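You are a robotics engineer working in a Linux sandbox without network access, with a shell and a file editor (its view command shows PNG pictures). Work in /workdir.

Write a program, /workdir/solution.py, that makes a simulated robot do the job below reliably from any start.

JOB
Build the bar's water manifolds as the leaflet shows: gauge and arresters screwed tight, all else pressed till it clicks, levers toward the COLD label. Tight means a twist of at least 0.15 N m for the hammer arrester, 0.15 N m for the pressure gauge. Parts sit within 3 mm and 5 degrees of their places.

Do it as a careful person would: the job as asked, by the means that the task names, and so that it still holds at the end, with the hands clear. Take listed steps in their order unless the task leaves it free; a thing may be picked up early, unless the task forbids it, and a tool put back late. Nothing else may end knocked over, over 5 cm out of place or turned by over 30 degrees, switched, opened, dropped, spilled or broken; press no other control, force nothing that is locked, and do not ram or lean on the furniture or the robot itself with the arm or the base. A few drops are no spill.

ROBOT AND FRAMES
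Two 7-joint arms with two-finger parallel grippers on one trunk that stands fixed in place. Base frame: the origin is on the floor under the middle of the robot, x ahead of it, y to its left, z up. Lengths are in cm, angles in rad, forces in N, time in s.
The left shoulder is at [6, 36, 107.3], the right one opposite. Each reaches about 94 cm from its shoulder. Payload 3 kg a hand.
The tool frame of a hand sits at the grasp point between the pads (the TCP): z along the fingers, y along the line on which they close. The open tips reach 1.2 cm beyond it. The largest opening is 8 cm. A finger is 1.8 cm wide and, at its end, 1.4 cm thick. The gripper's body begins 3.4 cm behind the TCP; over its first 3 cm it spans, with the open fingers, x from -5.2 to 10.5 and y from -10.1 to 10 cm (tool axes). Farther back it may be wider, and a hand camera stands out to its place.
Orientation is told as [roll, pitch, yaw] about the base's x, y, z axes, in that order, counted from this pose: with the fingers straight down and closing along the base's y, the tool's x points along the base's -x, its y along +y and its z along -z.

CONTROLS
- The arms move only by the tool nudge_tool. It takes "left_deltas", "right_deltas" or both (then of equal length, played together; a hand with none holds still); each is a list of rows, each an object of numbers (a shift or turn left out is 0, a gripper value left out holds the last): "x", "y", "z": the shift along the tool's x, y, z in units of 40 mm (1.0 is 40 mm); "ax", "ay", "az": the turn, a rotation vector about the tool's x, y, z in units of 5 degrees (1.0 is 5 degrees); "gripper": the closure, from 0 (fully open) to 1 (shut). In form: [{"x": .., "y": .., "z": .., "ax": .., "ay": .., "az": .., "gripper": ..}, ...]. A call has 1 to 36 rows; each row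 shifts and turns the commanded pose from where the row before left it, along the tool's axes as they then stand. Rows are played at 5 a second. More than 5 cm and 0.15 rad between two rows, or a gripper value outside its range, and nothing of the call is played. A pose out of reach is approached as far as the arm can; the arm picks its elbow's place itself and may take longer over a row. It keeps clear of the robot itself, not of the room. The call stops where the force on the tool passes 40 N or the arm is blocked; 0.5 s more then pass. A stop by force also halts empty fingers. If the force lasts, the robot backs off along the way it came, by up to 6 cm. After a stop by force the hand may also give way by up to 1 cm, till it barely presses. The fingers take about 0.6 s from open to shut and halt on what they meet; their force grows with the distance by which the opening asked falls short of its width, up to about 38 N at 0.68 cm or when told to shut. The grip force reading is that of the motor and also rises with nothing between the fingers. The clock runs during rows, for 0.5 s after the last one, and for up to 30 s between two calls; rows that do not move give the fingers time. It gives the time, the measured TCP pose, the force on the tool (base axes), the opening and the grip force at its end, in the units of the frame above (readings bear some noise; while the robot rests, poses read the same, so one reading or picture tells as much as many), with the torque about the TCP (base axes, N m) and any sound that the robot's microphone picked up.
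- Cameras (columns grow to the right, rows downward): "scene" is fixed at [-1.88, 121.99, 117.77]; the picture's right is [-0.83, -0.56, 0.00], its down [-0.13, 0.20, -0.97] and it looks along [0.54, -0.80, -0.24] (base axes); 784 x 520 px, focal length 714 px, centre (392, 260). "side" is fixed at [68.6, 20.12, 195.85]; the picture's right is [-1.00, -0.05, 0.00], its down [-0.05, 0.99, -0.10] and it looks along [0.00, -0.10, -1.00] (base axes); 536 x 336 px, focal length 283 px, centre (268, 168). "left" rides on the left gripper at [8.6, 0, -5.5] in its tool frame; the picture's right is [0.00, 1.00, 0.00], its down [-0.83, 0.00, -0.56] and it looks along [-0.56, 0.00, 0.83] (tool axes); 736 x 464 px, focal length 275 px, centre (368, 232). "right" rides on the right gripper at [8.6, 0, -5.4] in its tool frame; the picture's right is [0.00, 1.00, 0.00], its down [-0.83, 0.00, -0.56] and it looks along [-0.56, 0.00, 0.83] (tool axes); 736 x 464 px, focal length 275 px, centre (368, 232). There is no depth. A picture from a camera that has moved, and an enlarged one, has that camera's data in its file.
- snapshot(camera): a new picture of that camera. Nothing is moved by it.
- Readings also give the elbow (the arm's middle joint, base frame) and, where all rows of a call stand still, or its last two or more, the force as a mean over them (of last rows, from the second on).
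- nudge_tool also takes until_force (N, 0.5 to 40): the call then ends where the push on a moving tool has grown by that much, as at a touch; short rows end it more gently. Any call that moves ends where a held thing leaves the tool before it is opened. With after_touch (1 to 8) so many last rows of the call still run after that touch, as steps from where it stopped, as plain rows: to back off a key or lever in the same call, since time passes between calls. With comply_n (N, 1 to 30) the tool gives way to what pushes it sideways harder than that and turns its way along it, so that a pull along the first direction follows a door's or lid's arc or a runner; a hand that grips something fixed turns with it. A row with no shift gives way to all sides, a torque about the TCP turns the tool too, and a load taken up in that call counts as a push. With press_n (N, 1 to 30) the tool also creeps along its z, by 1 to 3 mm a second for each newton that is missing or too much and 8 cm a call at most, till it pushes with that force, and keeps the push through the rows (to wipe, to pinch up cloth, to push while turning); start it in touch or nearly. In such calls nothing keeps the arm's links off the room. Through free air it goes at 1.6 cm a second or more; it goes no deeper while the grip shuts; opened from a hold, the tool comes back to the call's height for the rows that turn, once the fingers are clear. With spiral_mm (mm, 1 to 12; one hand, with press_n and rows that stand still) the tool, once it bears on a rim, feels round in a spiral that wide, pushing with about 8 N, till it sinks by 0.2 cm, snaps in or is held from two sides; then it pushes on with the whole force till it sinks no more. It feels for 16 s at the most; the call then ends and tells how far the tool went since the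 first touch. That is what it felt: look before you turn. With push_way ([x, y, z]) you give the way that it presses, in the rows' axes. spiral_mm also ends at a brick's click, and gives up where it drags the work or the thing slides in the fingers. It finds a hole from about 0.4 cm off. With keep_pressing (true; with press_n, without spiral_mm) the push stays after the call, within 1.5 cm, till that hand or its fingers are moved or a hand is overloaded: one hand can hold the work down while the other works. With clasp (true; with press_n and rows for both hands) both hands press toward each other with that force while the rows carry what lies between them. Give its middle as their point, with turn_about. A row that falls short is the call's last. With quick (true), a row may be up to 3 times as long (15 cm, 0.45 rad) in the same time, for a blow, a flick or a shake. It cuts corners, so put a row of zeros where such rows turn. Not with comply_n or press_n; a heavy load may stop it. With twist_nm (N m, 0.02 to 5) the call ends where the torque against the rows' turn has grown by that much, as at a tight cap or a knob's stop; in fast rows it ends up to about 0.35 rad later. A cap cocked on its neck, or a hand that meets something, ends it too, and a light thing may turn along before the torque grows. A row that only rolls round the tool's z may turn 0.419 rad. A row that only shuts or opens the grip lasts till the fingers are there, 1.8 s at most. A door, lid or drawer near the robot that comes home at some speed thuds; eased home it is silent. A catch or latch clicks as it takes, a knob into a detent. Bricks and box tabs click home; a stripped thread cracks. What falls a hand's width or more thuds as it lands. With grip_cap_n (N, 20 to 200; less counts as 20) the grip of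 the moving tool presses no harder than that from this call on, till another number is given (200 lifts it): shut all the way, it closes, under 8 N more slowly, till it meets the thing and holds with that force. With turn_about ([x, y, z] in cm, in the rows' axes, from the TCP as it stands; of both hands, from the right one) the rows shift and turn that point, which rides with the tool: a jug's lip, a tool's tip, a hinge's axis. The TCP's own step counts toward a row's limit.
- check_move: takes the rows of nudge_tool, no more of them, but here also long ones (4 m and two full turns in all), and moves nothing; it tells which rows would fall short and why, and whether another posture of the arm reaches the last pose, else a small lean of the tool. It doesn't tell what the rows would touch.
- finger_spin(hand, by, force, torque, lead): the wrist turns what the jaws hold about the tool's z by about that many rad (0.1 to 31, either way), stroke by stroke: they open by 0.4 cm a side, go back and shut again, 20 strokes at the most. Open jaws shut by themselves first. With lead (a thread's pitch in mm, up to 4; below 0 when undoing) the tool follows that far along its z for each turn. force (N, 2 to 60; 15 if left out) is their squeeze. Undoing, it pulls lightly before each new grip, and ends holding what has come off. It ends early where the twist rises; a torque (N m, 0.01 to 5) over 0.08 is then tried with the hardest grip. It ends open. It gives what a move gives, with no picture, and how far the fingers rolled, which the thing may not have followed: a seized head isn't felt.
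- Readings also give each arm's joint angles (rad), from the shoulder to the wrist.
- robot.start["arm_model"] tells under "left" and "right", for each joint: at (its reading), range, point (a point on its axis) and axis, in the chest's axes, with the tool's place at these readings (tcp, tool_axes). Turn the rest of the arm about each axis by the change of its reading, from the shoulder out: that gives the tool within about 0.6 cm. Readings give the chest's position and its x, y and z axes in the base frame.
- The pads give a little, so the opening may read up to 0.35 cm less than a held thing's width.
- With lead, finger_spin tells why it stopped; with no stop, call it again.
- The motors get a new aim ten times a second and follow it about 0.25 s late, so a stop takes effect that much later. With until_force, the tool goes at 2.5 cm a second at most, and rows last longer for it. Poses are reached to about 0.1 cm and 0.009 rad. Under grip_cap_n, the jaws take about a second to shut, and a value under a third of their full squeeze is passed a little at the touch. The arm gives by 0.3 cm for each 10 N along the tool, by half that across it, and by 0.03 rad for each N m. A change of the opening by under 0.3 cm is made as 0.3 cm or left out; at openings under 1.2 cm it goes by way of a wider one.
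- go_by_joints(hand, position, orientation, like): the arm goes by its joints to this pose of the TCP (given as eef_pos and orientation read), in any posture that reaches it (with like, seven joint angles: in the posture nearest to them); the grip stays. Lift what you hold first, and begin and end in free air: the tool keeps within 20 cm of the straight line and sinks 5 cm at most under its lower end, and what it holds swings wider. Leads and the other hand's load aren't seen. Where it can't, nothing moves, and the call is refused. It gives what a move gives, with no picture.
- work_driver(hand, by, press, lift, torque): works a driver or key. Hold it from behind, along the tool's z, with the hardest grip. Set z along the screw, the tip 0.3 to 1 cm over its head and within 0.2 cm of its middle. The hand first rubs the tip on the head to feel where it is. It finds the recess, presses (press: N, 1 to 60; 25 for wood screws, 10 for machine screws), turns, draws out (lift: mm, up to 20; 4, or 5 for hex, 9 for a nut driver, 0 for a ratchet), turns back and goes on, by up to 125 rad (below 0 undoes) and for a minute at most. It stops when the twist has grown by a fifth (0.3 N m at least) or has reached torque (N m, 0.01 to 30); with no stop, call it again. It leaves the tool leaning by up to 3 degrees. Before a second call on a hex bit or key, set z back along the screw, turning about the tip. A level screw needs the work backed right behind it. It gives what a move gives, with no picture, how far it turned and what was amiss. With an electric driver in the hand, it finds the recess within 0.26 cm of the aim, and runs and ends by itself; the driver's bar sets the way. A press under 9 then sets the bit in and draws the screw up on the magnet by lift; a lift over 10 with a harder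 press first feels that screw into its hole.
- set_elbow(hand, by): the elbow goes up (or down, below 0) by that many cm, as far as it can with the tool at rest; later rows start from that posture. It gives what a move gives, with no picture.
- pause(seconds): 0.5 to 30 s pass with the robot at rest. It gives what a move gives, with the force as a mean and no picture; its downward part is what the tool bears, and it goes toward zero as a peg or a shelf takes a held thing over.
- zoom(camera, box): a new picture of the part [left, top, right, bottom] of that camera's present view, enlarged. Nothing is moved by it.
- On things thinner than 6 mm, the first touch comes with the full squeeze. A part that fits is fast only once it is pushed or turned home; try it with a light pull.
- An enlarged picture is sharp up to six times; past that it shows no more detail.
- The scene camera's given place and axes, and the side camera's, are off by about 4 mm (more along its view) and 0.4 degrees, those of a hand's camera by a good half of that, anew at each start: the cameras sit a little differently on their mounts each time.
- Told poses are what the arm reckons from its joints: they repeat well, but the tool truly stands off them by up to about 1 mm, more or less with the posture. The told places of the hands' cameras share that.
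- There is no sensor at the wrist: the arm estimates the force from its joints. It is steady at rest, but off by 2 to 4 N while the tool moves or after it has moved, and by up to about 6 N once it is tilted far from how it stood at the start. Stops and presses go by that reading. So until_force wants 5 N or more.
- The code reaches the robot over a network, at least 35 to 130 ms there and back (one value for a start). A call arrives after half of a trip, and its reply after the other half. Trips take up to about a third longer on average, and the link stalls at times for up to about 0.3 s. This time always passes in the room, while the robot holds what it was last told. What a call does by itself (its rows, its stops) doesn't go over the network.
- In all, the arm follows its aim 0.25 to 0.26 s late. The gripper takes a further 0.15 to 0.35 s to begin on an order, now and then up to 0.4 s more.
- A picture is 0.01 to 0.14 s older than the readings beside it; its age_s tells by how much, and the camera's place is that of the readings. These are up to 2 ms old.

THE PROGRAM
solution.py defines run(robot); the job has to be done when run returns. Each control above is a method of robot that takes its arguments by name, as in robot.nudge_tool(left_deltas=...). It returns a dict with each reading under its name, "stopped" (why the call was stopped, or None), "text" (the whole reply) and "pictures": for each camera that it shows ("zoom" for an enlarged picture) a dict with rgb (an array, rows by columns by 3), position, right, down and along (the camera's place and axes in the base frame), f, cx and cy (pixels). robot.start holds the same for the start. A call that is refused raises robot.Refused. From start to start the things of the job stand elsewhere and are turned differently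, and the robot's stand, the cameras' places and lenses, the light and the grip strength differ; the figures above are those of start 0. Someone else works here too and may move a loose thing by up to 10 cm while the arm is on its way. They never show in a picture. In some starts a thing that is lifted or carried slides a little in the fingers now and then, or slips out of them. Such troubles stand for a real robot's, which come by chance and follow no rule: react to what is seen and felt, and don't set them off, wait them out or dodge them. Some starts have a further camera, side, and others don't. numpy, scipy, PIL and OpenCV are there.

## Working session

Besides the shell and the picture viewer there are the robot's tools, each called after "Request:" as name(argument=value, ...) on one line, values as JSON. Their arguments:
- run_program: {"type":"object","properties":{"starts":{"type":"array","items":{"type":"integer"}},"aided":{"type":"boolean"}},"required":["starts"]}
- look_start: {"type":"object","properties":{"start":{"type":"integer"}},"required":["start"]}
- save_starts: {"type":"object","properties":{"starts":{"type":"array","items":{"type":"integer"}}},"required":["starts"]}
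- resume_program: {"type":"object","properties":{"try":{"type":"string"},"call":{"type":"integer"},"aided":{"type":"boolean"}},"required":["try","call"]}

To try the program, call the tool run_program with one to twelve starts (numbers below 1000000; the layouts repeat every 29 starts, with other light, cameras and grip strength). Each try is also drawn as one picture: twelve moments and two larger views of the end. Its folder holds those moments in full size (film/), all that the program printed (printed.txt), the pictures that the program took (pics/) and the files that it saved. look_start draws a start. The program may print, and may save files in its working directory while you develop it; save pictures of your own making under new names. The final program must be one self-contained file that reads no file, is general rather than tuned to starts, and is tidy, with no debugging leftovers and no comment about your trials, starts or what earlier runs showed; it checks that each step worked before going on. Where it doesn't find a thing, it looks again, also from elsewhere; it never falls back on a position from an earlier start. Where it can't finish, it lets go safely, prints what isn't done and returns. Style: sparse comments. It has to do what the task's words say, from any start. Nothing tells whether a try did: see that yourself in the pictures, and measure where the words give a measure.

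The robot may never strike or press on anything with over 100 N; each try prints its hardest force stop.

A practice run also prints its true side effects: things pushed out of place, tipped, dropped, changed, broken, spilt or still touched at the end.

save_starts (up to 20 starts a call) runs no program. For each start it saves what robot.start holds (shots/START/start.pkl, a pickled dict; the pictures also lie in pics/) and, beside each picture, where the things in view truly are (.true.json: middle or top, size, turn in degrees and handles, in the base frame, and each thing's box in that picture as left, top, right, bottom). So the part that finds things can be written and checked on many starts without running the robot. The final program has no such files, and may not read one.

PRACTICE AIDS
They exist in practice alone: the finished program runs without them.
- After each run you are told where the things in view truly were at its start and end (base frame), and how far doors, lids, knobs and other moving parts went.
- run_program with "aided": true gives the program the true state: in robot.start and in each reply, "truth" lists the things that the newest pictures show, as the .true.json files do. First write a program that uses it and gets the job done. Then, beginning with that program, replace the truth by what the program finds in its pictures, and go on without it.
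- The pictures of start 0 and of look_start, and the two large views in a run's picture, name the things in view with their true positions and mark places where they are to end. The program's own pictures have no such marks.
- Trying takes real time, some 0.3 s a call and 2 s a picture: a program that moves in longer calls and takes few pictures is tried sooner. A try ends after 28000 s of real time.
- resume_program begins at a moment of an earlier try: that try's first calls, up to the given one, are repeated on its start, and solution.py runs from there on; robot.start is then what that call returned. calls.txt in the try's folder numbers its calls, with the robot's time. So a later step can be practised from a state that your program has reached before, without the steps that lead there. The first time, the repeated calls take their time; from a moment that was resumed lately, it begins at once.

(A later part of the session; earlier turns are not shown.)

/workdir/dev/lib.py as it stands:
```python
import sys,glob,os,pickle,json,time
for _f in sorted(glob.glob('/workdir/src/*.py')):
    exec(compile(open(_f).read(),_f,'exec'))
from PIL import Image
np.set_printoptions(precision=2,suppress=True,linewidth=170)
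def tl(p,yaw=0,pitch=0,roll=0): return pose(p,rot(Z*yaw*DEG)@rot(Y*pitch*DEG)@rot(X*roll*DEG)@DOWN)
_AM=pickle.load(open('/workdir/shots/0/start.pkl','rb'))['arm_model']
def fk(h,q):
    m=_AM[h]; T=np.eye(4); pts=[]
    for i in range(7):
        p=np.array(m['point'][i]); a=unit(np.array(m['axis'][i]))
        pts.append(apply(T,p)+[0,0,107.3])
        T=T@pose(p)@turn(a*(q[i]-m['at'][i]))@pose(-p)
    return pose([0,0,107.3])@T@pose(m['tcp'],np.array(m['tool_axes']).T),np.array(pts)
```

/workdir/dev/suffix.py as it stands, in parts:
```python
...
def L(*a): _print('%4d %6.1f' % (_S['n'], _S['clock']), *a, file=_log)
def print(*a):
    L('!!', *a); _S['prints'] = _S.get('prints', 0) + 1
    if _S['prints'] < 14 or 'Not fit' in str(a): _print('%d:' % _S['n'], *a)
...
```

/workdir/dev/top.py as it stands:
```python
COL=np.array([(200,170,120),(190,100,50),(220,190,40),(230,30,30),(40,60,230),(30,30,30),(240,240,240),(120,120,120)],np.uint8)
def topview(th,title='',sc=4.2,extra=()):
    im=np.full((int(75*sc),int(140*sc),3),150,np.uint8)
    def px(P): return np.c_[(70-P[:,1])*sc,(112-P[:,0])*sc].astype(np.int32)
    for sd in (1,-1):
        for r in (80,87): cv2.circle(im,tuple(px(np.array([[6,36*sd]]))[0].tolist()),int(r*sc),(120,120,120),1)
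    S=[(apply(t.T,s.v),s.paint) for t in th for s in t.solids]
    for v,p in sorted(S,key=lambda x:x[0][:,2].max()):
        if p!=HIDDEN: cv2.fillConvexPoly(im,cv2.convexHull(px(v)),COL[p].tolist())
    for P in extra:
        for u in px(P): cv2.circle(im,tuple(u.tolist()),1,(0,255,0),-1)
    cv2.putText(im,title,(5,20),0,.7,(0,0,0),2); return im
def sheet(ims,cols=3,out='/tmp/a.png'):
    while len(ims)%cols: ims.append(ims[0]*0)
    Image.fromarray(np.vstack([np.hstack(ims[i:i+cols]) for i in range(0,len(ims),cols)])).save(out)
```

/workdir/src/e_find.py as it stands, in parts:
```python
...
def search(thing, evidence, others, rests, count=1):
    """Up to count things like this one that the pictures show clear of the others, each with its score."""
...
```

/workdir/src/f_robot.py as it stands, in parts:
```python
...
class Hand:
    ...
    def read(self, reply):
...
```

```bash
cd /workdir; cat src/h_rig.py
```

```text
SURVEY = (62, 40, 0, 15), (55, 14, 0, 20), (80, 16, -180, 30), (82, 46, -180, 30)
BENCH_BOX = (38, -72), (108, 82)
STOCK = ("gauge", 1), ("arrester", 2), ("cold valve", 3), ("hot valve", 3)
# These look the same the other way round, but fit only one way.
FLIPS = {"cold valve": turn(Y * np.pi), "hot valve": turn(Y * np.pi), "cold manifold": turn(Z * np.pi)}
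SURE = 0.7


def rests_of(thing, heights=(0,)):
    rests = RESTS[thing.family][:2 if thing.family == "valve" else 3]
    return [pose(Z * (BENCH + height)) @ rest for height in heights for rest in rests]


def near(A, B, distance, angle):
    return np.all(np.less(gap(A, B), (distance, angle * DEG)))


def aligned(thing, T):
    """Of the poses in which the thing looks the same, the one nearest to T."""
    if thing.family in ROUND:
        R = thing.T[:3, :3].T @ T[:3, :3]
        return thing.T @ turn(Z * np.arctan2(R[1, 0] - R[0, 1], R[0, 0] + R[1, 1]))
    return min(thing.T, thing.T @ FLIPS.get(thing.kind, np.eye(4)), key=lambda other: gap(other, T)[1])


class Rig:
    """The two hands and what they have seen of the bench."""

    def __init__(self, robot):
        self.hands = [Hand(robot, name) for name in ("left", "right")]
        self.things, self.lost = [], set()

    def others(self, thing):
        return [t for t in self.things if t is not thing]

    def outline(self, hand, width):
        load = [apply(hand.held, hand.load.probes)] if hand.load else []
        return np.vstack([BODY, finger_points([width])[0], *load])

    def check_load(self, hand):
        part = hand.load
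        if part and hand.width < hand.girth - 0.7:
            self.unload(hand)
            part.T = shifted(part.T, Z * (BENCH - apply(part.T, part.cloud)[:, 2].min()))
            self.lost.add(part)
            raise Trouble(f"the {part.kind} slipped out of the {hand.name} hand")

    def unload(self, hand):
        hand.load.T = hand.pose @ hand.held
        self.things.append(hand.load)
        hand.load = None

    def travel(self, hand, goal):
        for other in self.hands:
            if other is not hand and not near(other.pose, other.parking, 5, 180):
                self.move(other, other.parking)
        self.move(hand, goal)

    def unwind(self, hand, ground, points):
        """Brings the arm into its plain posture, high above the bench."""
        clear = tool((58, 38 * hand.side, 112))
        if hand.pose[2, 3] < 106:
            above = between(hand.aim, pose(clear[:3, 3], hand.aim[:3, :3]), 0.5)
            hand.follow(path(hand, shifted(above, Z * (110 - above[2, 3])), ground, points))
            self.check_load(hand)
        if hand.pose[2, 3] > 101:
            like = postures(clear[None], hand.shoulder, hand.side)[1][0]
            hand.call("go_by_joints", position=clear[:3, 3].tolist(), orientation=[0.0] * 3, like=like.tolist())
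            self.check_load(hand)

    def move(self, hand, goal):
        """Takes the hand to the goal, open unless it bears a load."""
        ground, points = Ground(self.things), self.outline(hand, hand.width if hand.load else 8)
        for attempt in range(3):
            if attempt == 2 or (np.abs(hand.joints[[0, 2]]).sum() > 3.3 and not hand.load and goal is not hand.parking):
                self.unwind(hand, ground, points)
            way = [goal, goal] if near(hand.aim, goal, 2.5, 12) else path(hand, goal, ground, points)
            hand.follow(way, width=None if hand.load else 8)
            self.check_load(hand)
            if near(hand.pose, goal, 0.7, 3):
                return
            if "force" in (hand.stopped or ""):
                raise Trouble(f"the {hand.name} hand met something on its way")
        raise Trouble(f"the {hand.name} hand did not get there")

    def viewpoints(self, hand, point, distance, count):
        """Up to count tool poses, well apart, from which the hand's camera looks at the point."""
        ground, tools, extra = Ground(self.things), [], []
        for yaw, pitch, farther in product(SPINS[::2], (0, 15, 30), (0, 6, 12)):
            T = tool((0, 0, 0), yaw, pitch * DEG)
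            tools.append(shifted(T, point - apply(T @ hand.camera, Z * (distance + farther))))
            extra.append(farther / 8)
        tools, chosen = np.array(tools), []
        cost = rate(hand, tools, 8, ground, ground) + extra
        cost[ground.room(apply_each(tools, self.outline(hand, 8)), 3.5) < 3] = np.inf
        while len(chosen) < count and cost.min() < 3:
            chosen.append(tools[cost.argmin()])
            cost[tools[:, :2, 0] @ unit(chosen[-1][:2, 0]) > 0.25] = np.inf
        return sorted(chosen, key=lambda T: wrap(hand.side * spread(T)[6] + 1))

    def overlook(self, hand, goals):
        views = []
        for goal in goals:
            try:
                self.travel(hand, goal)
            except Trouble as trouble:
                print(trouble)
            views.append(hand.view())
        return views

    def far_views(self, hand, aside=0):
        return self.overlook(hand, [tool((x - aside / 2, (y + aside) * hand.side, 104 + abs(aside) / 3),
                                         yaw * hand.side * DEG, pitch * DEG) for x, y, yaw, pitch in SURVEY])

    def find(self, kind, count, views, least):
        """Adds that many things of the kind from the views (a list for each hand), looking again if need be."""
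        thing = Thing(kind)
        for aside in 8, -8, None:
            found = search(thing, self.evidence, self.things, rests_of(thing), count)
            if len(found) == count and found[-1][1] > least:
                self.things += [t for t, _ in found]
                return
            if aside:
                for hand, own in zip(self.hands, views):
                    own += self.far_views(hand, aside)
                self.evidence = Evidence(views[0] + views[1], *BENCH_BOX, 0.4)
        raise Trouble(f"did not find the {kind}")

    def survey(self):
        far = [self.far_views(hand) for hand in self.hands]
        self.evidence = Evidence(far[0] + far[1], *BENCH_BOX, 0.4)
        for kind in "leaflet", "board", "cold manifold", "hot manifold", "full rack":
            self.find(kind, 1, far, 0.45)
        self.leaflet, self.board, cold = self.things[:3]
        cold.T = min(cold.T, cold.T @ FLIPS[cold.kind], key=lambda T: T[1, 0])
        close = {hand: self.overlook(hand, self.viewpoints(hand, self.board.middle(), 24, 3)) for hand in self.hands[::-1]}
        mounts = calibrate([own + close[hand] for hand, own in zip(self.hands, far)], self.things[1:])
        for hand, mount in zip(self.hands, mounts):
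            hand.mount = mount
        self.rack = Thing("rack", self.things.pop().T)
        self.things += [self.rack] + [Thing("cold stub" if paint == BLUE else "hot stub", self.rack.T @ at)
                                      for paint, at in HOLES]
        self.evidence = Evidence(far[0] + far[1], *BENCH_BOX, 0.4)
        for kind, count in STOCK:
            self.find(kind, count, far, SURE)
        self.area = inner_area(np.vstack([self.evidence.bare_bench(), *(t.middle()[:2] for t in self.things)]))

    def locate(self, thing, views, radius):
        """Brings the thing's pose up to date from the views, or counts it as lost."""
        others = [t for t in self.others(thing) if t not in self.lost]
        best, score = (thing, 0) if thing in self.lost else settle(thing, views, others)
        found = [(best, score + 0.15)]
        if score < SURE:
            middle = thing.middle()[:2]
            span = radius + np.ptp(thing.cloud, axis=0).max() / 2
            found += search(thing, Evidence(views, middle - span, middle + span, 0.4), others, rests_of(thing))
        best, score = max(found, key=lambda f: f[1])
        angle = lever_turn(best, views, others) if thing.family == "valve" and abs(best.T[2, 2]) > 0.9 else 0
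        if angle:
            best, score = settle(best.at(best.T @ turn(Z * angle)), views, others)
        toppled = abs(abs(best.T[2, 2]) - abs(thing.T[2, 2])) > 0.5
        if score < SURE or (toppled and len(views) < 2):
            self.lost.add(thing)
        else:
            self.lost.discard(thing)
            thing.T = aligned(best, thing.T)

    def measure(self, hand, view):
        """Finds how the load sits between the fingers."""
        def in_hand(T, x):
            return hand.pose @ nudged(np.eye(4), x) @ inv(hand.pose) @ T

        def attempt(tilt, sag, reach, sigma):
            guess = shifted(hand.pose @ turn(Y * tilt) @ hand.held, -Z * sag)
            return fit_thing(part.at(guess), [view], self.things, sigma, reach, in_hand)

        part = hand.load
        shift, tilt = (0.12, 0.001) if part.kind == "arrester" else (0.05, 0.005)
        T, share, count = attempt(0, 0, 0.5, (shift, 0.03, 0.012, 0.01, tilt, 0.02))
        for tilt, sag in (0, 0), (-0.3, 0), (0.3, 0), (0, 1.5), (0, -1.5), (-0.6, 0), (0.6, 0):
            if share < (0.65 if abs(tilt) + abs(sag) < 0.5 else 0.5):
                slid = attempt(tilt, sag, 1.2, (0.12, 0.03, 0.12, 0.01, 0.035, 0.02))
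                if slid[1] > max(share, 0.45) and slid[1] * slid[2] > 1.22 * share * count + 3:
                    T, share, count = slid
        if share < 0.3:
            raise Trouble(f"the {part.kind} does not sit in the {hand.name} hand as it should")
        hand.held = inv(hand.pose) @ T
        if part.family == "valve" and abs(hand.held[2, 2]) > 0.95:
            angle = lever_turn(part.at(T), [view], self.things)
            if abs(angle) > 15 * DEG:
                hand.held = hand.held @ turn(Z * angle)
                raise Trouble(f"the {part.kind}'s lever is not where it should be")
        view.hiders.append((part.solids, T))

    def observe(self, hand, focus=None):
        """Takes a picture and checks the load, the thing in focus and whatever else it shows."""
        view = hand.view()
        if hand.load:
            self.measure(hand, view)
        for thing in sorted(self.things, key=lambda t: t is focus):
            if thing not in (self.leaflet, self.rack):
                likely, seen = agreement(thing, [view], self.others(thing))
                if thing is focus or (seen > 0.4 and likely < 0.3):
                    self.locate(thing, [view], 12)
        if focus in self.lost:
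            raise Trouble(f"the {focus.kind} is not where it was")

    def seek(self):
        """Looks for what is lost: around its last place, then all over the bench."""
        for thing in list(self.lost):
            views, middle = [], np.r_[thing.middle()[:2], BENCH]
            hands = sorted(self.hands, key=lambda h: distances(h, middle))
            for hand, radius in zip(hands * 2, (15, 25, 45, 90)):
                if thing in self.lost:
                    views += (self.overlook(hand, self.viewpoints(hand, middle, 28, 2)) if radius < 30
                              else self.far_views(hand))
                    self.locate(thing, views, radius)
            if thing in self.lost:
                raise Trouble(f"the {thing.kind} is nowhere to be seen")
```

```bash
cd /workdir; cat src/i_job.py; cat dev/suffix.py
```

```text
STEPS = ("cold manifold", "hot manifold"), ("arrester", "gauge"), ("cold valve", "hot valve"), ("cold stub", "hot stub")
# How far above its seat each part meets the rim of what takes it, and below what height it has passed the rim.
ENTRY = {"manifold": (0.7, 0.4), "arrester": (1.3, 0.95), "gauge": (1.3, 0.95), "valve": (2.0, 1.5), "stub": (2.1, 1.2)}
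PROBES = [0.09 * i ** 0.5 * np.array([1.3 * np.cos(2.4 * i), np.sin(2.4 * i), 0]) for i in range(1, 16)]
SCREWED, TWIST, PITCH = STEPS[1], 0.3, 1.75


class Job(Rig):
    def __init__(self, robot):
        super().__init__(robot)
        self.open, self.shunned, self.reversed = {kind: list(seats) for kind, seats in SEATS.items()}, [], set()

    def parts(self, kinds=SEATS):
        return [t for t in self.things if t.kind in kinds]

    def holds(self, part, things):
        """The ways to take the part; those that failed before come last."""
        options = [m._replace(cost=m.cost + sum(3 * (h is m.hand and near(T, m.grasp, 2, 25)) for h, T in self.shunned))
                   for m in holds(part, self.hands, things)]
        return sorted(options, key=lambda m: m.cost)

    def route(self, part, things, board=None):
        seats = [(board or self.board).T @ seat for seat in self.open[part.kind]]
        return Route(part, seats, self.hands, things, self.area)

    def present_hold(self, hand):
        return [Move(hand, hand.load, hand.pose, hand.held, Grip(inv(hand.held), hand.girth, 0), None, 0)]

    def take(self, move):
        hand, part, before = move.hand, move.part, move.part.T
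        height = max(5, 1.5 - Ground(self.things).room(apply(move.grasp, self.outline(hand, 8)), 1.5))
        self.travel(hand, shifted(move.grasp, Z * height))
        self.observe(hand, part)
        if not near(before, part.T, 1.2, 12):
            raise Trouble(f"the {part.kind} has been moved")
        grasp = part.T @ inv(before) @ move.grasp
        hand.follow([shifted(grasp, Z * (height - 1))] * 4, width=opening(move.grip))
        hand.follow([shifted(grasp, Z * 0.6), grasp], 0.5, until_force=9)
        if hand.stopped and hand.pose[2, 3] > grasp[2, 3] + 0.3:
            raise Trouble(f"the fingers met something beside the {part.kind}")
        hand.grip(0)
        if abs(hand.width - move.grip.width) > 0.45:
            raise Trouble(f"the fingers did not close on the {part.kind} as they should")
        self.things.remove(part)
        hand.load, hand.held, hand.girth = part, move.held, hand.width

    def release(self, hand, height=4):
        hand.grip(min(8, hand.width + 1.5))
        if hand.load:
            self.unload(hand)
        hand.rise(height)

    def hover(self, hand, goal, height, focus=None):
        """Brings the load above its goal (which rides with the thing in focus) and gives that goal as now seen."""
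        for _ in range(4):
            self.travel(hand, shifted(goal @ inv(hand.held), Z * height))
            held, before = hand.held, [t.T for t in self.things]
            base = focus.T if focus else np.eye(4)
            self.observe(hand, focus)
            goal = (focus.T if focus else np.eye(4)) @ inv(base) @ goal
            changed = not near(held, hand.held, 0.6, 6) or not all(near(T, t.T, 1, 5) for T, t in zip(before, self.things))
            if changed and not moves(self.present_hold(hand), goal, 0, Ground(self.things)):
                raise Trouble(f"the {hand.load.kind} can't go there as things now stand")
            above = shifted(goal @ inv(hand.held), Z * height)
            if near(hand.pose, above, 0.5, 2.5):
                return goal
        raise Trouble(f"the {hand.load.kind} does not come to rest above its place")

    def lower(self, hand, goal, start, force):
        """Lowers the load from start cm above the goal till it bears; gives how far above the goal it stands."""
        T = goal @ inv(hand.held)
        above = shifted(T, Z * max(start, hand.pose[2, 3] - T[2, 3] - 0.5))
        if hand.follow([above] + [shifted(T, Z * start)] * 2, 0.5, until_force=10):
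            self.check_load(hand)
            hand.follow([shifted(T, -Z * 0.5)], 0.18, until_force=force)
        self.check_load(hand)
        return self.height(hand, goal)

    def height(self, hand, goal):
        return (hand.pose @ hand.held)[2, 3] - goal[2, 3]

    def set_down(self, hand, goal):
        part = hand.load
        goal = self.hover(hand, goal, 3)
        if self.lower(hand, goal, 0.6, 5) > 0.7:
            raise Trouble(f"something is in the way under the {part.kind}")
        self.release(hand)
        part.T = shifted(goal, (part.T[:3, 3] - goal[:3, 3]) * (1, 1, 0))

    def enter(self, hand, goal):
        """Gets the load past the rim of its seat."""
        rim, inside = ENTRY[hand.load.family]
        for attempt in range(3):
            goal = self.hover(hand, goal, rim + 1.5, self.board)
            askew = -hand.held[2, 2] < np.cos(2.5 * DEG) or np.hypot(*inv(hand.held)[:2, 3]) > 0.55
            if askew and hand.load.kind in SCREWED:
                raise Trouble(f"the {hand.load.kind} sits askew in the fingers")
            touch = self.lower(hand, goal, rim + 0.5, 6)
            if inside < touch < rim + 0.5 and not attempt and hand.load.family != "stub":
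                hand.hold_still(3, press_n=9, spiral_mm=4, push_way=(-hand.pose[2, :3]).tolist())
                self.check_load(hand)
            elif inside < touch < rim + 0.5:
                for probe in PROBES:
                    hand.rise(0.5)
                    if self.lower(hand, shifted(goal, hand.pose[:3, :3] @ probe), touch + 0.4, 6) < inside:
                        break
            if self.height(hand, goal) < inside:
                return goal
            hand.rise(2.5)
        raise Trouble(f"the {hand.load.kind} does not enter its seat")

    def press_on_top(self, hand, goal):
        """Lets go of the load in its seat, presses it with the shut fingertips, and takes hold of it again."""
        grasp, height = hand.pose, np.clip(self.height(hand, goal), 0, 1)
        top = np.r_[grasp[:2, 3], apply(goal, hand.load.cloud)[:, 2].max()]
        on_top = pose(top - 1.2 * grasp[:3, 2], grasp[:3, :3])
        hand.grip(hand.girth + 1.5)
        hand.follow([shifted(grasp, Z * (on_top[2, 3] - grasp[2, 3] + 2)), shifted(on_top, Z * 2)], 1.0)
        hand.grip(0)
        hand.follow([shifted(on_top, -Z * 2)], 0.2)
        hand.follow([shifted(on_top, Z * 2)], 1.0)
        if "snap" not in hand.heard:
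            grasp = shifted(goal @ inv(hand.held), Z * height)
            hand.grip(hand.girth + 1.5)
            hand.follow([shifted(grasp, Z * (on_top[2, 3] - grasp[2, 3] + 2)), grasp], 0.5, until_force=9)
            hand.grip(0)
            self.check_load(hand)

    def press(self, hand, goal):
        """Presses the load home, harder and harder, till it clicks; or else takes it off again."""
        part = hand.load
        may_be_reversed = part.kind in FLIPS and self.height(hand, goal) < 0.35
        for force in 16, 22, 28:
            if "snap" not in hand.heard:
                hand.hold_still(5, press_n=force, push_way=(-hand.pose[2, :3]).tolist())
                self.check_load(hand)
        if "snap" not in hand.heard and (part in self.reversed or not may_be_reversed):
            self.press_on_top(hand, goal)
        if "snap" in hand.heard:
            return
        if may_be_reversed:
            hand.rise(5, 0.7)
            hand.held = hand.held @ FLIPS[part.kind]
            self.reversed.add(part)
            raise Trouble(f"the {part.kind} has to go the other way round")
        if hand.follow([shifted(hand.aim, Z * 4)], 0.3, until_force=14):
            raise Trouble(f"the {part.kind} did not click")
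        print(f"the {part.kind} did not click, but it holds fast")
        self.press_on_top(hand, goal)

    def screw(self, hand, goal):
        """Screws the load down its thread till it is tight; one that jams early is taken off again."""
        part, rolled = hand.load, 0
        centred = shifted(hand.pose, ((hand.pose @ hand.held)[:3, 3] - hand.pose[:3, 3]) * (1, 1, 0))
        if gap(hand.pose, centred)[0] > 0.15:
            hand.held = inv(centred) @ hand.pose @ hand.held
            hand.grip(hand.girth + 0.5)
            hand.follow([centred])
        while rolled < 60:
            rolled += hand.spin(31, torque=TWIST, lead=PITCH)
            if hand.stopped:
                break
        if "twist" not in (hand.stopped or "") or rolled < 12:
            if hand.width > hand.girth - 0.7:
                hand.spin(-min(31, rolled + 3), lead=-PITCH)
                hand.grip(0)
                hand.follow([shifted(hand.aim, Z * 3)], 0.3, until_force=14)
            self.check_load(hand)
            raise Trouble(f"the {part.kind} did not get tight")

    def fit(self, hand, goal):
        part, hand.heard = hand.load, ""
        goal = self.enter(hand, goal)
        (self.screw if part.kind in SCREWED else self.press)(hand, goal)
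        self.release(hand)
        self.things.remove(part)
        seats = self.open[part.kind]
        self.board.add(part, seats.pop(np.argmin([gap(self.board.T @ seat, goal)[0] for seat in seats])))

    def deliver(self, move):
        if move.goal[2, 3] > BENCH + 1.5 and any(gap(self.board.T @ s, move.goal)[0] < 1 for s in self.open[move.part.kind]):
            self.fit(move.hand, move.goal)
        else:
            self.set_down(move.hand, move.goal)

    def perform(self, move):
        try:
            self.take(move)
            move.hand.rise(3.5, 1.0)
            self.check_load(move.hand)
            self.deliver(move)
        except Trouble:
            self.shunned.append((move.hand, move.grasp))
            raise

    def free_hands(self):
        """Puts down what a hand still holds, and lifts the hands clear."""
        for hand in self.hands:
            if hand.load is self.board or (not hand.load and hand.width < 7.5):
                self.release(hand)
            for _ in range(3):
                try:
                    if hand.load:
                        part = hand.load.at(hand.pose @ hand.held)
                        for move in self.route(part, self.things).aside(self.present_hold(hand)):
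                            self.set_down(hand, move.goal)
                except Trouble as trouble:
                    print(trouble)
            if hand.load:
                self.let_go(hand)

    def let_go(self, hand):
        """Lowers the load as it hangs onto the nearest free bench."""
        part, ground = hand.load, Ground(self.things)
        T = hand.pose @ hand.held
        rest = pose(-Z * (apply(T, part.cloud)[:, 2].min() - T[2, 3]), T[:3, :3])
        goals, costs = spots(part, [rest], ground, self.area, lambda cells: 0.02 * np.abs(distances(hand, cells) - 55))
        for move in moves(self.present_hold(hand), pose(Z * 1.5) @ goals, costs, ground)[:1]:
            self.travel(hand, move.goal @ inv(hand.held))
        hand.follow([shifted(hand.aim, Z * (BENCH - hand.pose[2, 3]))], 0.4, until_force=6)
        self.release(hand)
        self.lost.add(part)

    def built(self, kind, shift):
        """The board as it will stand, shifted, when the turn of this kind of part has come."""
        board = self.board.at(shifted(self.board.T, shift))
        last = next(i for i, step in enumerate(STEPS) if kind in step)
        for other in sum(STEPS[:last + 1], ()):
            for seat in self.open[other] if other != kind else ():
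                board.add(Thing(other), seat)
        return board

    def make_room(self, shift):
        """The next move that takes a part away from where the board will cover it or hem it in."""
        fixed = [self.leaflet, self.rack]
        sweep = [Thing("board", shifted(self.board.T, s * shift)) for s in np.linspace(0, 1, 5)] * bool(shift.any())
        space = clearances(sweep)
        for part in self.parts(sum(STEPS[:3], ())):
            later = [self.built(part.kind, shift)] + sweep
            covered = sweep and space[Ground.index(apply(part.T, part.probes))].min() < 1.2
            if covered or not any(m.cost < 3 for m in holds(part, self.hands, fixed + later)):
                others = self.others(part)
                for move in self.route(part, others + later, later[0]).aside(self.holds(part, others)):
                    return move

    def drag(self, shift):
        others = self.others(self.board)
        options = [m._replace(cost=m.cost - 0.1 * (m.grasp[:3, 3] - self.board.T[:3, 3]) @ unit(shift))
                   for m in self.holds(self.board, others)]
        for move in moves(sorted(options, key=lambda m: m.cost), shifted(self.board.T, shift), 0, Ground(others))[:1]:
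            self.take(move)
            move.hand.follow([shifted(move.hand.aim, shift)], 0.9)
            self.release(move.hand, 7)
            self.observe(move.hand, self.board)
            return
        raise Trouble("no hand can draw the board nearer")

    def unblock(self, parts):
        """A move that takes away another part that keeps the hands from one of these."""
        fixed = [t for t in self.things if t not in self.parts()]
        for part in parts:
            for hold in self.holds(part, fixed)[:1]:
                hand = apply(hold.grasp, [(0, 0, 0), (0, 0, -22)])
                space = [Thing("board", flat(x, y, BENCH, a)) for x, y, _ in hand for a in SPINS[:12:3]]
                for other in sorted(self.parts(), key=lambda t: np.linalg.norm(t.middle() - part.middle()))[1:]:
                    ground, others = Ground([other]), self.others(other)
                    if rate(hold.hand, hold.grasp[None], opening(hold.grip), ground, ground)[0] == np.inf:
                        for move in self.route(other, others + space).aside(self.holds(other, others)):
                            return move

    def choose(self, kinds):
        parts = [p for p in self.parts(kinds) if self.open[p.kind]]
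        plans = [(self.route(p, self.others(p)), self.holds(p, self.others(p))) for p in parts]
        found = [m for route, options in plans for m in route.direct(options) if m.cost < 4]
        for route, options in sorted(plans, key=lambda p: p[1][0].cost if p[1] else np.inf):
            if not any(m.cost < 5 for m in found):
                found += route.best(options)
        for route, options in plans:
            found = found or route.roomy(options)[0]
        return min(found, key=lambda m: m.cost) if found else self.unblock(parts)

    def advance(self, step):
        """Does the next thing that the step needs."""
        self.seek()
        move, shift = None, np.zeros(3)
        if step is STEPS[1]:
            shift = berth(self.board, self.rack, self.hands, [self.leaflet, self.rack], self.parts(), self.area)
        if step in STEPS[:2]:
            move = self.make_room(shift)
        if not move and shift.any():
            return self.drag(shift)
        move = move or self.choose(step)
        if not move:
            raise Stuck("no way to go on with " + " or ".join(step))
        self.perform(move)

    def build(self):
        self.survey()
        for step in STEPS:
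            troubles = 0
            for _ in range(70):
                if not any(self.open[kind] for kind in step):
                    break
                try:
                    self.advance(step)
                except Trouble as trouble:
                    print(trouble)
                    troubles += 7 if isinstance(trouble, Stuck) else 1
                    if troubles > 20:
                        return
                    self.free_hands()
            else:
                return


def run(robot):
    job = Job(robot)
    try:
        job.build()
        job.free_hands()
        for hand in job.hands:
            job.move(hand, hand.parking)
    except (Trouble, robot.Refused) as trouble:
        print(trouble)
    missing = [f"{len(seats)} x {kind}" for kind, seats in job.open.items() if seats]
    print("Not fitted: " + ", ".join(missing) if missing else "Both manifolds are built.")


import os, pickle, time, traceback
np.set_printoptions(precision=2, suppress=True, linewidth=200)
_log = open('log.txt', 'w', buffering=1)
_S = {'n': 0, 'clock': 0, 'truth': None, 'pics': 0}
_print = print
def L(*a): _print('%4d %6.1f' % (_S['n'], _S['clock']), *a, file=_log)
def print(*a):
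    L('!!', *a); _S['prints'] = _S.get('prints', 0) + 1
    if _S['prints'] < 14 or 'Not fit' in str(a): _print('%d:' % _S['n'], *a)
def _eul(T): return Rotation.from_matrix(T[:3, :3]).as_euler('xyz', degrees=True)
class _Proxy:
    def __init__(s, r): s._r = r; s.start = r.start; s.Refused = r.Refused
    def __getattr__(s, name):
        def f(**k):
            r = getattr(s._r, name)(**k); _S['n'] += 1; _S['clock'] = r.get('clock', _S['clock'])
            if 'truth' in r: _S['truth'] = r['truth']
            if name == 'snapshot': _S['pics'] += 1; L('    pic', _S['pics'], k['camera']); return r
            h = k.get('hand') or ('left' if 'left_deltas' in k else 'right')
            o = {a: (np.round(b, 2).tolist() if a == 'push_way' else b) for a, b in k.items() if 'deltas' not in a and a != 'hand'}
            rows = k.get(h + '_deltas', [])
            L('     ', name[:6], h[0], len(rows), o or '', r[h + '_eef_pos'], 'F', r[h + '_force'], 'w', r[h + '_width'],
              'q', np.array(r[h + '_joint angles']) if len(rows) > 8 else '', 'HEARD ' + str(r['heard']) if 'heard' in r else '',
              {a: r[a] for a in r if a.startswith(('fingers', 'strokes', 'the '))} or '', 'STOP ' + r['stopped'][:150] if r['stopped'] else '')
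            return r
        return f
def _wrap(cls, name, before=None, after=None):
    old = getattr(cls, name)
    def f(self, *a, **k):
        c = before(self, *a, **k) if before else None
        r = old(self, *a, **k)
        if after: after(self, r, c, *a, **k)
        return r
    setattr(cls, name, f)
def _lean(T): return np.arccos(np.clip(-T[2, 2], -1, 1)) / DEG
def _state(self, step):
    done = {k: [i for i, s in enumerate(SEATS[k]) if not any(s is o for o in v)] for k, v in self.open.items()}
    pickle.dump(dict(things=[(t.kind, t.T, t in self.lost) for t in self.things], done=done, area=np.packbits(self.area),
                     hands=[(h.mount, h.camera, h.shoulder) for h in self.hands]), open('state_%d.pkl' % _S['n'], 'wb'))
    L('ADVANCE', step[0], 'cpu %.0f' % time.process_time())
_wrap(Job, 'advance', _state)
_wrap(Job, 'perform', lambda s, m: L('MOVE', m.hand.name, m.part.kind, m.part.middle(), '->', m.goal[:3, 3], 'lean %.0f>%.0f skew %.0f cost %.1f' % (
    _lean(m.grasp), _lean(m.goal @ inv(m.held)), m.grip.skew / DEG, m.cost)))
_wrap(Job, 'press_on_top', lambda *a: L('   ON TOP'))
_wrap(Job, 'drag', lambda s, v: L('DRAG', v))
_wrap(Job, 'lower', None, lambda s, r, c, *a: L('   lower: height %.2f' % r))
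_wrap(Job, 'enter', None, lambda s, r, c, h, g: L('   entered: height %.2f' % s.height(h, r), 'off', (h.pose @ h.held)[:2, 3] - r[:2, 3]))
_wrap(Job, 'press', None, lambda s, r, c, h, g: L('   pressed', 'snap' in h.heard, 'height %.2f' % s.height(h, g)))
_wrap(Job, 'screw', None, lambda s, r, c, h, g: L('   screwed height %.2f' % s.height(h, g)))
_settle = settle
def settle(*a, **k):
    r = _settle(*a, **k); _S.setdefault('scores', []).append(round(float(r[1]), 2)); return r
_fit = fit
def fit(*a, **k):
    r = _fit(*a, **k); _S.setdefault('fits', []).append('%.2fx%d' % r[1:]); return r
def _b(s, *a): _S['scores'] = []
def _lb(s, t, *a): _b(s); return t.T
_wrap(Rig, 'locate', _lb, lambda s, r, c, t, *a: L('   locate', t.kind, _S['scores'], 'LOST' if t in s.lost else '', t.middle(), 'moved', t.T[:3, 3] - c[:3, 3], '%.1f' % (gap(c, t.T)[1] / DEG), _tr(t)))
def _tr(t):
    if not _S['truth']: return ''
    T = _S['truth']['things'] if isinstance(_S['truth'], dict) else _S['truth']
    c = apply(t.T, (surface(t.kind)[0].min(0) + surface(t.kind)[0].max(0)) / 2)
    o = [x for x in T if t.family in x['name'].split()[-1] and 'centre' in x]
    if not o: return 'TRUE none'
    x = min(o, key=lambda x: np.linalg.norm(c - x['centre']))
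    return 'TRUE %s tilt %s/%.0f' % (np.array(x['centre']) - c, x.get('tilt'), np.arccos(np.clip(t.T[2, 2], -1, 1)) / DEG)
def _mb(s, h, v):
    _S['fits'] = []; _S.setdefault('meas', []).append(dict(pic=_S['pics'], n=_S['n'], kind=h.load.kind, pose=h.pose, held=h.held, width=h.width, mount=h.mount,
        things=[(t.kind, t.T) for t in s.things], truth=_S['truth']))
    pickle.dump(_S['meas'], open('meas.pkl', 'wb')); return h.held
def _ma(s, r, c, h, v):
    D = h.held @ inv(c); L('   in hand', ' '.join(_S['fits']), D[:3, 3], rotvec(D[:3, :3]) / DEG, _tr(h.load.at(h.pose @ h.held)))
_wrap(Rig, 'measure', _mb, _ma)
_wrap(Rig, 'find', _b, lambda s, r, c, k, *a: L('   find', k, _S['scores'], [t.middle().round(1).tolist() for t in s.things if t.kind == k]))
def _sa(s, r, c):
    pickle.dump(([(t.kind, t.T) for t in s.things], [h.mount for h in s.hands]), open('found.pkl', 'wb'))
    L('mounts', [(h.mount[:3, 3], rotvec(h.mount[:3, :3]) / DEG) for h in s.hands])
    if os.path.exists('/workdir/dev/survey_only'): raise Trouble('survey only')
_wrap(Rig, 'survey', None, _sa)
_run = run
def run(robot):
    t0 = time.time(); p = _Proxy(robot)
    if 'arm_model' not in robot.start or robot.start.get('clock', 0) > 1:
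        f = open('/workdir/dev/resume.txt').read().strip(); st = pickle.load(open(f, 'rb')); _S['n'] = int(f.split('_')[-1][:-4])
        s0 = pickle.load(open('/workdir/shots/0/start.pkl', 'rb'))
        p.start = {**s0, **robot.start, 'pictures': s0['pictures']}
        def survey(self):
            for h, (m, c, sh) in zip(self.hands, st['hands']): h.mount, h.camera, h.shoulder = m, c, sh
            self.things = [Thing(k, T) for k, T, _ in st['things']]
            self.lost = {t for t, x in zip(self.things, st['things']) if x[2]}
            self.leaflet, self.board, self.rack = (next(t for t in self.things if t.kind == k) for k in ('leaflet', 'board', 'rack'))
            self.area = np.unpackbits(st['area'])[:Ground.SHAPE[0] * Ground.SHAPE[1]].reshape(Ground.SHAPE) > 0
            for k, idx in st['done'].items():
                for i in idx: self.board.add(Thing(k), SEATS[k][i])
                self.open[k] = [s for i, s in enumerate(SEATS[k]) if i not in idx]
        Job.survey = survey
    try:
        _run(p)
        if 'truth' in robot.start:
            T = {}
            for c in [c for c in ('scene', 'side') if c in robot.start['pictures']]:
                t = robot.snapshot(camera=c)['truth']
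                for x in (t['things'] if isinstance(t, dict) else t): T[x['name'], tuple(x['centre'])] = x
            pickle.dump(list(T.values()), open('end.pkl', 'wb'))
    except Exception: L(traceback.format_exc()); _print(traceback.format_exc()[-600:])
    _print('calls', _S['n'], 'clock %.0f real %.0f cpu %.0f' % (_S['clock'], time.time() - t0, time.process_time()))
```

```bash
cd /workdir; cat dev/lg.py | head -30; python dev/lg.py 026_start0 185 200 all | cut -c1-230
```

```text
import sys,re
run=sys.argv[1]; a,b=(int(sys.argv[2]),int(sys.argv[3])) if len(sys.argv)>3 else (0,9999); mode=sys.argv[4] if len(sys.argv)>4 else 'all'
for l in open(f'/workdir/runs/{run}/log.txt'):
    try: n=int(l[:5])
    except ValueError: print(l.rstrip()); continue
    if not a<=n<=b or 'ADVANCE' in l: continue
    l=re.sub(r'\s+',' ',l[12:].strip()).replace('[ ','[').replace('nudge_ ','').replace("stopped in row","row").replace("the force on the tool changed by as much as was asked; the commanded pose now lies on the row'","touch").replace("'until_force'","uf")
    l=re.sub(r' q$','',l); l=re.sub(r"\((left|right) hand\)","",l)
    raw=bool(re.match(r'([lr] \d+|finger|go_by|pause|set_el)',l))
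    if mode=='key' and (raw or l.startswith('pic')): continue
    if mode=='moves' and not re.match('MOVE|!!|DRAG|screwed|pressed False',l): continue
    print(n,l[:230])
185 finger r 0 {'by': 31, 'force': 25, 'torque': 0.3, 'lead': 1.75} [70.41, -8.12, 87.11] F [-0.6, 1.3, 0.1] w 3.93 q {'fingers rolled': 19.373, 'strokes': 7}
186 finger r 0 {'by': 31, 'force': 25, 'torque': 0.3, 'lead': 1.75} [70.3, -8.15, 86.93] F [0.1, 1.8, 0.3] w 3.93 q {'fingers rolled': 5.445, 'strokes': 5} STOP the twist at the wrist rose to the torque asked for
186 screwed height 0.05
187 r 1 [70.32, -8.17, 86.93] F [0.2, 1.4, -0.7] w 5.43
188 r 3 [70.31, -8.17, 90.92] F [-1.0, 2.3, -1.9] w 5.43
188 MOVE right arrester [64.02 -44.17 75.28] -> [66. -42. 74.] lean 36>54 skew 0 cost 3.0
189 r 19 [63.99, -46.6, 80.58] F [-0.2, 0.8, -0.6] w 8.0 q [-0.24 0.65 -0.09 1.86 0.79 1.02 0.69]
190 pic 42 right
190 locate arrester [1.34] [63.9 -44.28 75.28] moved [-0.13 -0.11 0. ] 0.1 TRUE [0.1 0.06 0.02] tilt 90/90
191 r 4 [64.03, -46.81, 79.78] F [1.5, 0.7, 0.4] w 4.0
192 r 9 {uf: 9} [63.95, -46.82, 75.75] F [2.8, 0.7, 2.0] w 4.0 q [-0.25 0.76 -0.08 1.81 0.81 0.98 0.65]
193 r 1 [63.95, -46.82, 75.76] F [3.3, 0.6, 1.7] w 2.49
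194 r 4 [63.93, -46.78, 79.15] F [0.7, 0.0, -2.2] w 2.48
195 r 33 [66.04, -42.9, 83.73] F [0.6, 0.3, -2.1] w 0.0 q [-0.61 0.93 0.41 1.42 0.3 1.5 -2.05] STOP row 29 : the held thing left the tool; the commanded pose is now the measured one
195 !! the arrester slipped out of the right hand
196 r 1 [66.04, -42.89, 83.73] F [0.7, 1.1, -1.5] w 1.5 q HEARD thud
197 r 3 [65.97, -42.85, 87.77] F [1.2, 1.9, -2.7] w 1.5
198 r 11 [69.01, -49.01, 91.66] F [-0.7, 2.9, -1.0] w 7.96 q [-0.48 0.48 0.31 1.84 -0.18 0.85 -2.18]
199 pic 43 right
200 r 22 [59.01, -39.47, 91.6] F [0.6, 2.0, -0.6] w 7.96 q [-0.07 0.18 0. 2.28 -0.01 0.68 0.46]
```

```bash
cd /workdir; ls runs | tail -20; ls runs/026_start0 | head -40 | tr '\n' ' '; cat dev/pp.py; cat dev/why.py
```

```text
024_start19
024_start23
024_start24
024_start25
024_start26
024_start27
024_start28
024_start8
025_start20
025_start5
025_start7
025_start9
026_start0
026_start12
026_start14
026_start21
026_start22
026_start3
026_start38
026_start8
calls.txt end.pkl film film.png found.pkl log.txt meas.pkl pics printed.txt solution.py state_106.pkl state_119.pkl state_129.pkl state_139.pkl state_157.pkl state_172.pkl state_174.pkl state_188.pkl state_197.pkl state_218.pkl state_241.pkl state_263.pkl state_287.pkl state_29.pkl state_309.pkl state_332.pkl state_354.pkl state_378.pkl state_400.pkl state_423.pkl state_445.pkl state_469.pkl state_491.pkl state_514.pkl state_53.pkl state_536.pkl state_560.pkl state_582.pkl state_67.pkl state_79.pkl exec(open('/workdir/dev/data.py').read())
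import re
def picat(run,n):
    for l in open(f'/workdir/runs/{run}/log.txt'):
        m=re.match(r'\s*(\d+)\s+\S+\s+pic (\d+)',l)
        if m and int(m[1])>=n: return picfile(run,int(m[2]))
if __name__=='__main__':
    cols,crop=int(sys.argv[1]),sys.argv[2]; ims=[]
    for a in sys.argv[3:]:
        if ':' in a: run,a=a.split(':')
        im=np.array(Image.open(picat(run,int(a))).convert('RGB'))
        if crop=='c': im=cv2.resize(im[90:420,218:518],None,fx=1.3,fy=1.3,interpolation=cv2.INTER_CUBIC)
        elif crop!='f': im=cv2.resize(im,None,fx=float(crop),fy=float(crop),interpolation=cv2.INTER_AREA)
        cv2.putText(im,a,(4,16),0,.55,(255,255,0),1); ims.append(im)
    while len(ims)%cols: ims.append(ims[0]*0)
    Image.fromarray(np.vstack([np.hstack(ims[i:i+cols]) for i in range(0,len(ims),cols)])).save('/tmp/a.png')
import sys
_a=sys.argv[1:]; sys.argv=sys.argv[:1]
exec(open('/workdir/dev/t_sim.py').read()); exec(open('/workdir/dev/top.py').read())
class Stop(Exception): pass
def why(j,part,n=6):
    things=j.others(part); bare,ground=Ground(things),Ground(things+[part]); rows=[]
    for poses, some in (variants(part), grips(part)), (variants(part)[:1], far_grips(part.family)):
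        for T,g in product(poses,some):
            G=nudged(T@g.tool,np.r_[0,0,0,Z*g.skew])
            if not sensible(T@g.tool): continue
            for h in j.hands:
                c,q,b=postures(G[None],h.shoulder,h.side)
                if c[0]<np.inf:
                    r=[bare.room(apply(G,finger_points([opening(g)])[0]),.25)-.1,ground.room(apply(G,BODY),.75)-.45,ground.arm_room(b)[0]-.5]
                    rows.append((min(r),h.name[0],'lean %.0f roll %.0f skew %.0f w %.1f strain %.1f'%(np.arccos(-G[2,2])/DEG,np.arcsin(G[2,1])/DEG,g.skew/DEG,g.width,c[0]),G[:3,3].round(1),np.round(r,1)))
    print(' ',part.kind,part.middle(),'dist',[round(float(distances(h,part.middle())),1) for h in j.hands],'reachable grips',len(rows))
    for r in sorted(rows,key=lambda r:-r[0])[:n]: print('    ',*r[1:])
def load_state(f):
    st=pickle.load(open(f,'rb')); j=SimJob(0); j.n=0
    j.things=[Thing(k,T) for k,T,_ in st['things']]
    j.leaflet,j.board,j.rack=(next(t for t in j.things if t.kind==k) for k in ('leaflet','board','rack'))
    j.area=np.unpackbits(st['area'])[:Ground.SHAPE[0]*Ground.SHAPE[1]].reshape(Ground.SHAPE)>0
    for k,idx in st['done'].items():
        for i in idx: j.board.add(Thing(k),SEATS[k][i])
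        j.open[k]=[s for i,s in enumerate(SEATS[k]) if i not in idx]
    return j
if __name__=='__main__':
  ims=[]
  for s in _a:
    j=SimJob(int(s)) if s.isdigit() else load_state(s); j.n=0
    def ub(parts,old=j.unblock):
        m=old(parts)
        if m: return m
        print(s,j.log)
        for p in parts: why(j,p)
        raise Stop
    j.unblock=ub
    try: j.build()
    except Stop: pass
    ims.append(topview(j.things,s[-20:]))
  sheet(ims,3)
```

```bash
cd /workdir; python dev/pp.py 2 0.8 026_start0:190 026_start0:199 026_start0:201 026_start0:203; cat dev/data.py; cat dev/t_sim.py; cat dev/top.py
```

```text
exec(open('/workdir/dev/lib.py').read())
def loadpic(f):
    j=json.load(open(f[:-4]+'.json')); p={k:np.array(v) if isinstance(v,list) else v for k,v in j.items()}
    p['rgb']=np.array(Image.open(f).convert('RGB')); return p
SUR={int(d.split('start')[1]):d for d in glob.glob('/workdir/runs/019_*')+glob.glob('/workdir/runs/020_*')}
def survey(s):
    d=SUR[s]; log=pickle.load(open(d+'/log.pkl','rb'))
    fs=[f for f in sorted(glob.glob(d+'/pics/*.png')) if '000_' not in f]
    return [(h,T,w,loadpic(f),tr) for (h,T,w,tr),f in zip(log,fs)]
def truth(s):
    th={}
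    for f in glob.glob(f'/workdir/shots/{s%29}/pics/*.true.json'):
        for t in json.load(open(f))['things']: th[(t['name'],tuple(t['centre']))]=t
    return list(th.values())
def camT(p):
    R=np.c_[p['right'],p['down'],p['along']]; u,_,vt=np.linalg.svd(R); return pose(p['position'],u@vt)
def wire(im,solids,T,view,col=(0,255,0),sc=1):
    eye=apply(inv(T),view.T[:3,3])
    for s in solids:
        fr=s.n@eye>s.d; a,b=fr[s.edges[:,2]],fr[s.edges[:,3]]
        e=s.edges[(a!=b)|(s.sharp&a&b),:2]
        uv,d=view.project(apply(T,s.v))
        for i,j in e:
            if min(d[i],d[j])>.5: cv2.line(im,tuple(((uv[i]+.5)*sc*16-8).astype(int).tolist()),tuple(((uv[j]+.5)*sc*16-8).astype(int).tolist()),col,1,cv2.LINE_AA,4)
def picfile(run,k):
    return [f for f in sorted(glob.glob(f'/workdir/runs/{run}/pics/*.png')) if '/000_' not in f][k-1]
exec(open('/workdir/dev/t_plan.py').read().split("if __name__")[0])
class SimJob(Job):
    def __init__(s,k):
        s.hands=[FH('left'),FH('right')]; s.lost=set(); s.things=world(k); s.leaflet,s.board=s.things[:2]; s.rack=[t for t in s.things if t.kind=='rack'][0]
        s.area=np.unpackbits(np.load(f'/workdir/dev/area{k}.npy'))[:460*740].reshape(Ground.SHAPE)>0; s.open={kind:list(v) for kind,v in SEATS.items()}; s.shunned=[]; s.log=[]
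        for h in s.hands: h.load=None; h.width=8
    def survey(s): pass
    def perform(s,m):
        p=m.part; g=m.goal@inv(m.held)
        seats=s.open[p.kind]; d=[gap(s.board.T@x,m.goal)[0] for x in seats]
        tag='%s%s%s %.0f>%.0f'%(m.hand.name[0],':'+p.kind[0]+p.family[0],('~%.0f'%(m.grip.skew/DEG) if m.grip.skew else '')+('=' if m.grip.width>6 else '')+('/' if abs(m.grasp[2,1])>.1 and m.grasp[2,3]<77.5 else ''),np.arccos(-m.grasp[2,2])/DEG,np.arccos(-g[2,2])/DEG)
        if min(d)<1 and m.goal[2,3]>75.5:
            s.things.remove(p); s.board.add(p,seats.pop(int(np.argmin(d)))); tag+=' FIT'
        else: p.T=m.goal; tag+=' up' if m.goal[2,2]>.9 else ' lay'
        if m.cost>2.5 or 'FIT' not in tag or '0>0' not in tag: s.log.append(tag+' %.1f'%m.cost)
        s.n+=1
    def drag(s,shift): s.board.T=shifted(s.board.T,shift); s.log.append('DRAG %s'%shift[:2])
def print(*a,_p=print,**k):
    if 'no way' not in str(a): _p(*a,**k)
np.seterr(invalid='ignore')
for k in map(int,sys.argv[1:]):
    j=SimJob(k); j.n=0; t=time.time(); j.build()
    print(k,'moves',j.n,'%.0fs'%(time.time()-t),{a:len(b) for a,b in j.open.items() if b} or 'DONE','|',', '.join(j.log),flush=True)
COL=np.array([(200,170,120),(190,100,50),(220,190,40),(230,30,30),(40,60,230),(30,30,30),(240,240,240),(120,120,120)],np.uint8)
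def topview(th,title='',sc=4.2,extra=()):
    im=np.full((int(75*sc),int(140*sc),3),150,np.uint8)
    def px(P): return np.c_[(70-P[:,1])*sc,(112-P[:,0])*sc].astype(np.int32)
    for sd in (1,-1):
        for r in (80,87): cv2.circle(im,tuple(px(np.array([[6,36*sd]]))[0].tolist()),int(r*sc),(120,120,120),1)
    S=[(apply(t.T,s.v),s.paint) for t in th for s in t.solids]
    for v,p in sorted(S,key=lambda x:x[0][:,2].max()):
        if p!=HIDDEN: cv2.fillConvexPoly(im,cv2.convexHull(px(v)),COL[p].tolist())
    for P in extra:
        for u in px(P): cv2.circle(im,tuple(u.tolist()),1,(0,255,0),-1)
    cv2.putText(im,title,(5,20),0,.7,(0,0,0),2); return im
def sheet(ims,cols=3,out='/tmp/a.png'):
    while len(ims)%cols: ims.append(ims[0]*0)
    Image.fromarray(np.vstack([np.hstack(ims[i:i+cols]) for i in range(0,len(ims),cols)])).save(out)
```

View /tmp/a.png

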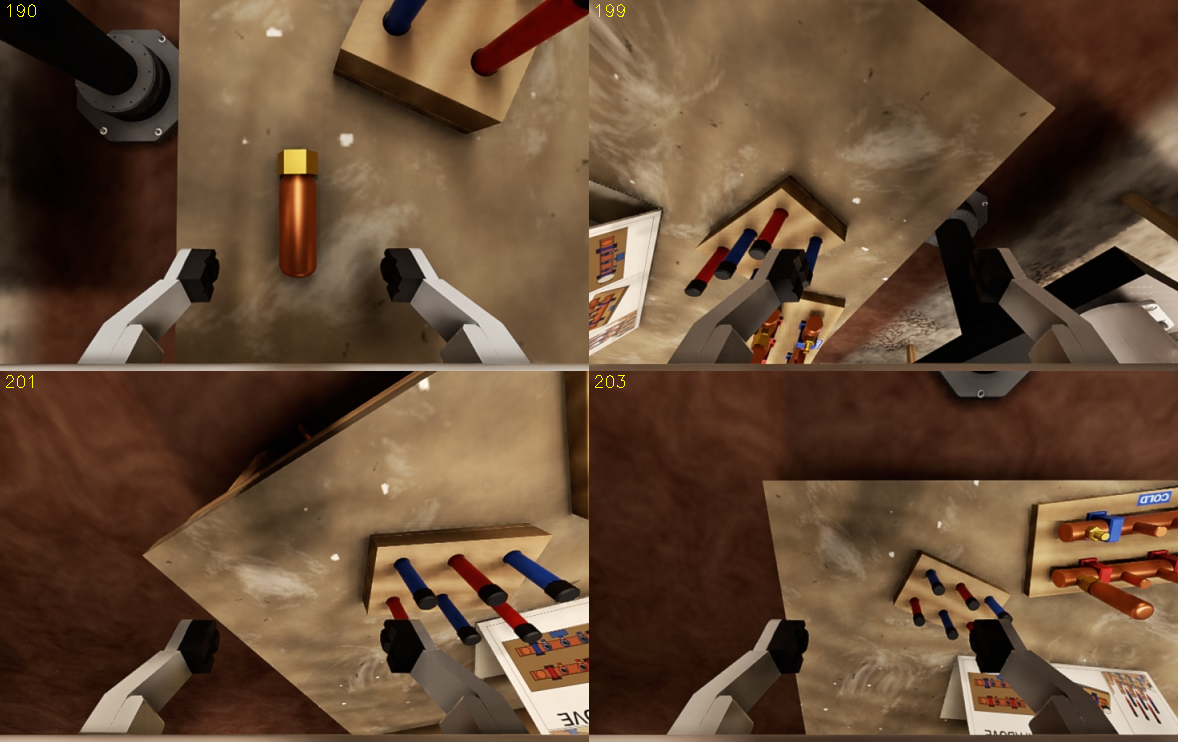

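```bash
cd /workdir; for r in runs/02[3-6]_*; do python - "$r" <<'E'
import sys,re
r=sys.argv[1]
try: L=open(r+'/log.txt').read().split('\n')
except: sys.exit()
nm=sum('MOVE' in l for l in L); out=[]
for i,l in enumerate(L):
    if 'slipped' in l:
        prev=[x for x in L[:i] if 'nudge_' in x][-1]
        p=re.search(r'\[([^\]]*)\] F',prev)[1]
        loc=next((x for x in L[i:] if 'locate' in x and 'LOST' not in x),'')
        m=re.search(r'locate (.*?) \[.*?\]\s+(\[.*?\])',loc)
        out.append('   %s %s at [%s] -> %s'%(l[:5],l.split('the ')[1].split(' slipped')[0],p,m and (m[1],m[2])))
print(r[5:],'moves',nm); print('\n'.join(out)) if out else None
E
done
```

```text
023_start4 moves 35
    108  arrester at [49.68, 6.94, 90.69] -> ('arrester', '[57.52 11.45 75.28]')
    240  cold valve at [55.54, 34.29, 90.43] -> ('cold valve', '[57.17 33.73 75.18]')
    399  cold valve at [71.09, 27.77, 80.08] -> ('cold valve', '[68.25 23.55 75.18]')
023_start5 moves 36
023_start6 moves 24
    347  hot valve at [52.18, 12.12, 85.46] -> ('hot valve', '[47.82 18.2  75.18]')
023_start7 moves 11
024_start13 moves 0
024_start19 moves 0
024_start23 moves 0
024_start24 moves 0
024_start25 moves 0
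024_start26 moves 0
024_start27 moves 0
024_start28 moves 0
024_start8 moves 0
025_start20 moves 28
025_start5 moves 27
025_start7 moves 33
025_start9 moves 15
    102  hot manifold at [89.37, 45.0, 79.04] -> ('hot manifold', '[93.8  44.84 75.8 ]')
    163  arrester at [56.03, -26.08, 84.07] -> ('arrester', '[ 61.98 -25.85  75.28]')
    340  arrester at [55.79, -31.46, 83.5] -> None
026_start0 moves 12
    137  gauge at [61.34, -31.81, 85.72] -> ('gauge', '[ 61.24 -31.77  76.25]')
    195  arrester at [66.04, -42.9, 83.73] -> None
026_start12 moves 30
026_start14 moves 7
026_start21 moves 34
026_start22 moves 5
     54  cold manifold at [56.54, 4.22, 89.44] -> ('cold manifold', '[52.44  5.36 75.8 ]')
026_start3 moves 1
     39  hot valve at [80.33, -16.62, 87.57] -> None
026_start38 moves 2
     53  cold valve at [71.28, 20.05, 87.65] -> None
026_start8 moves 30
```

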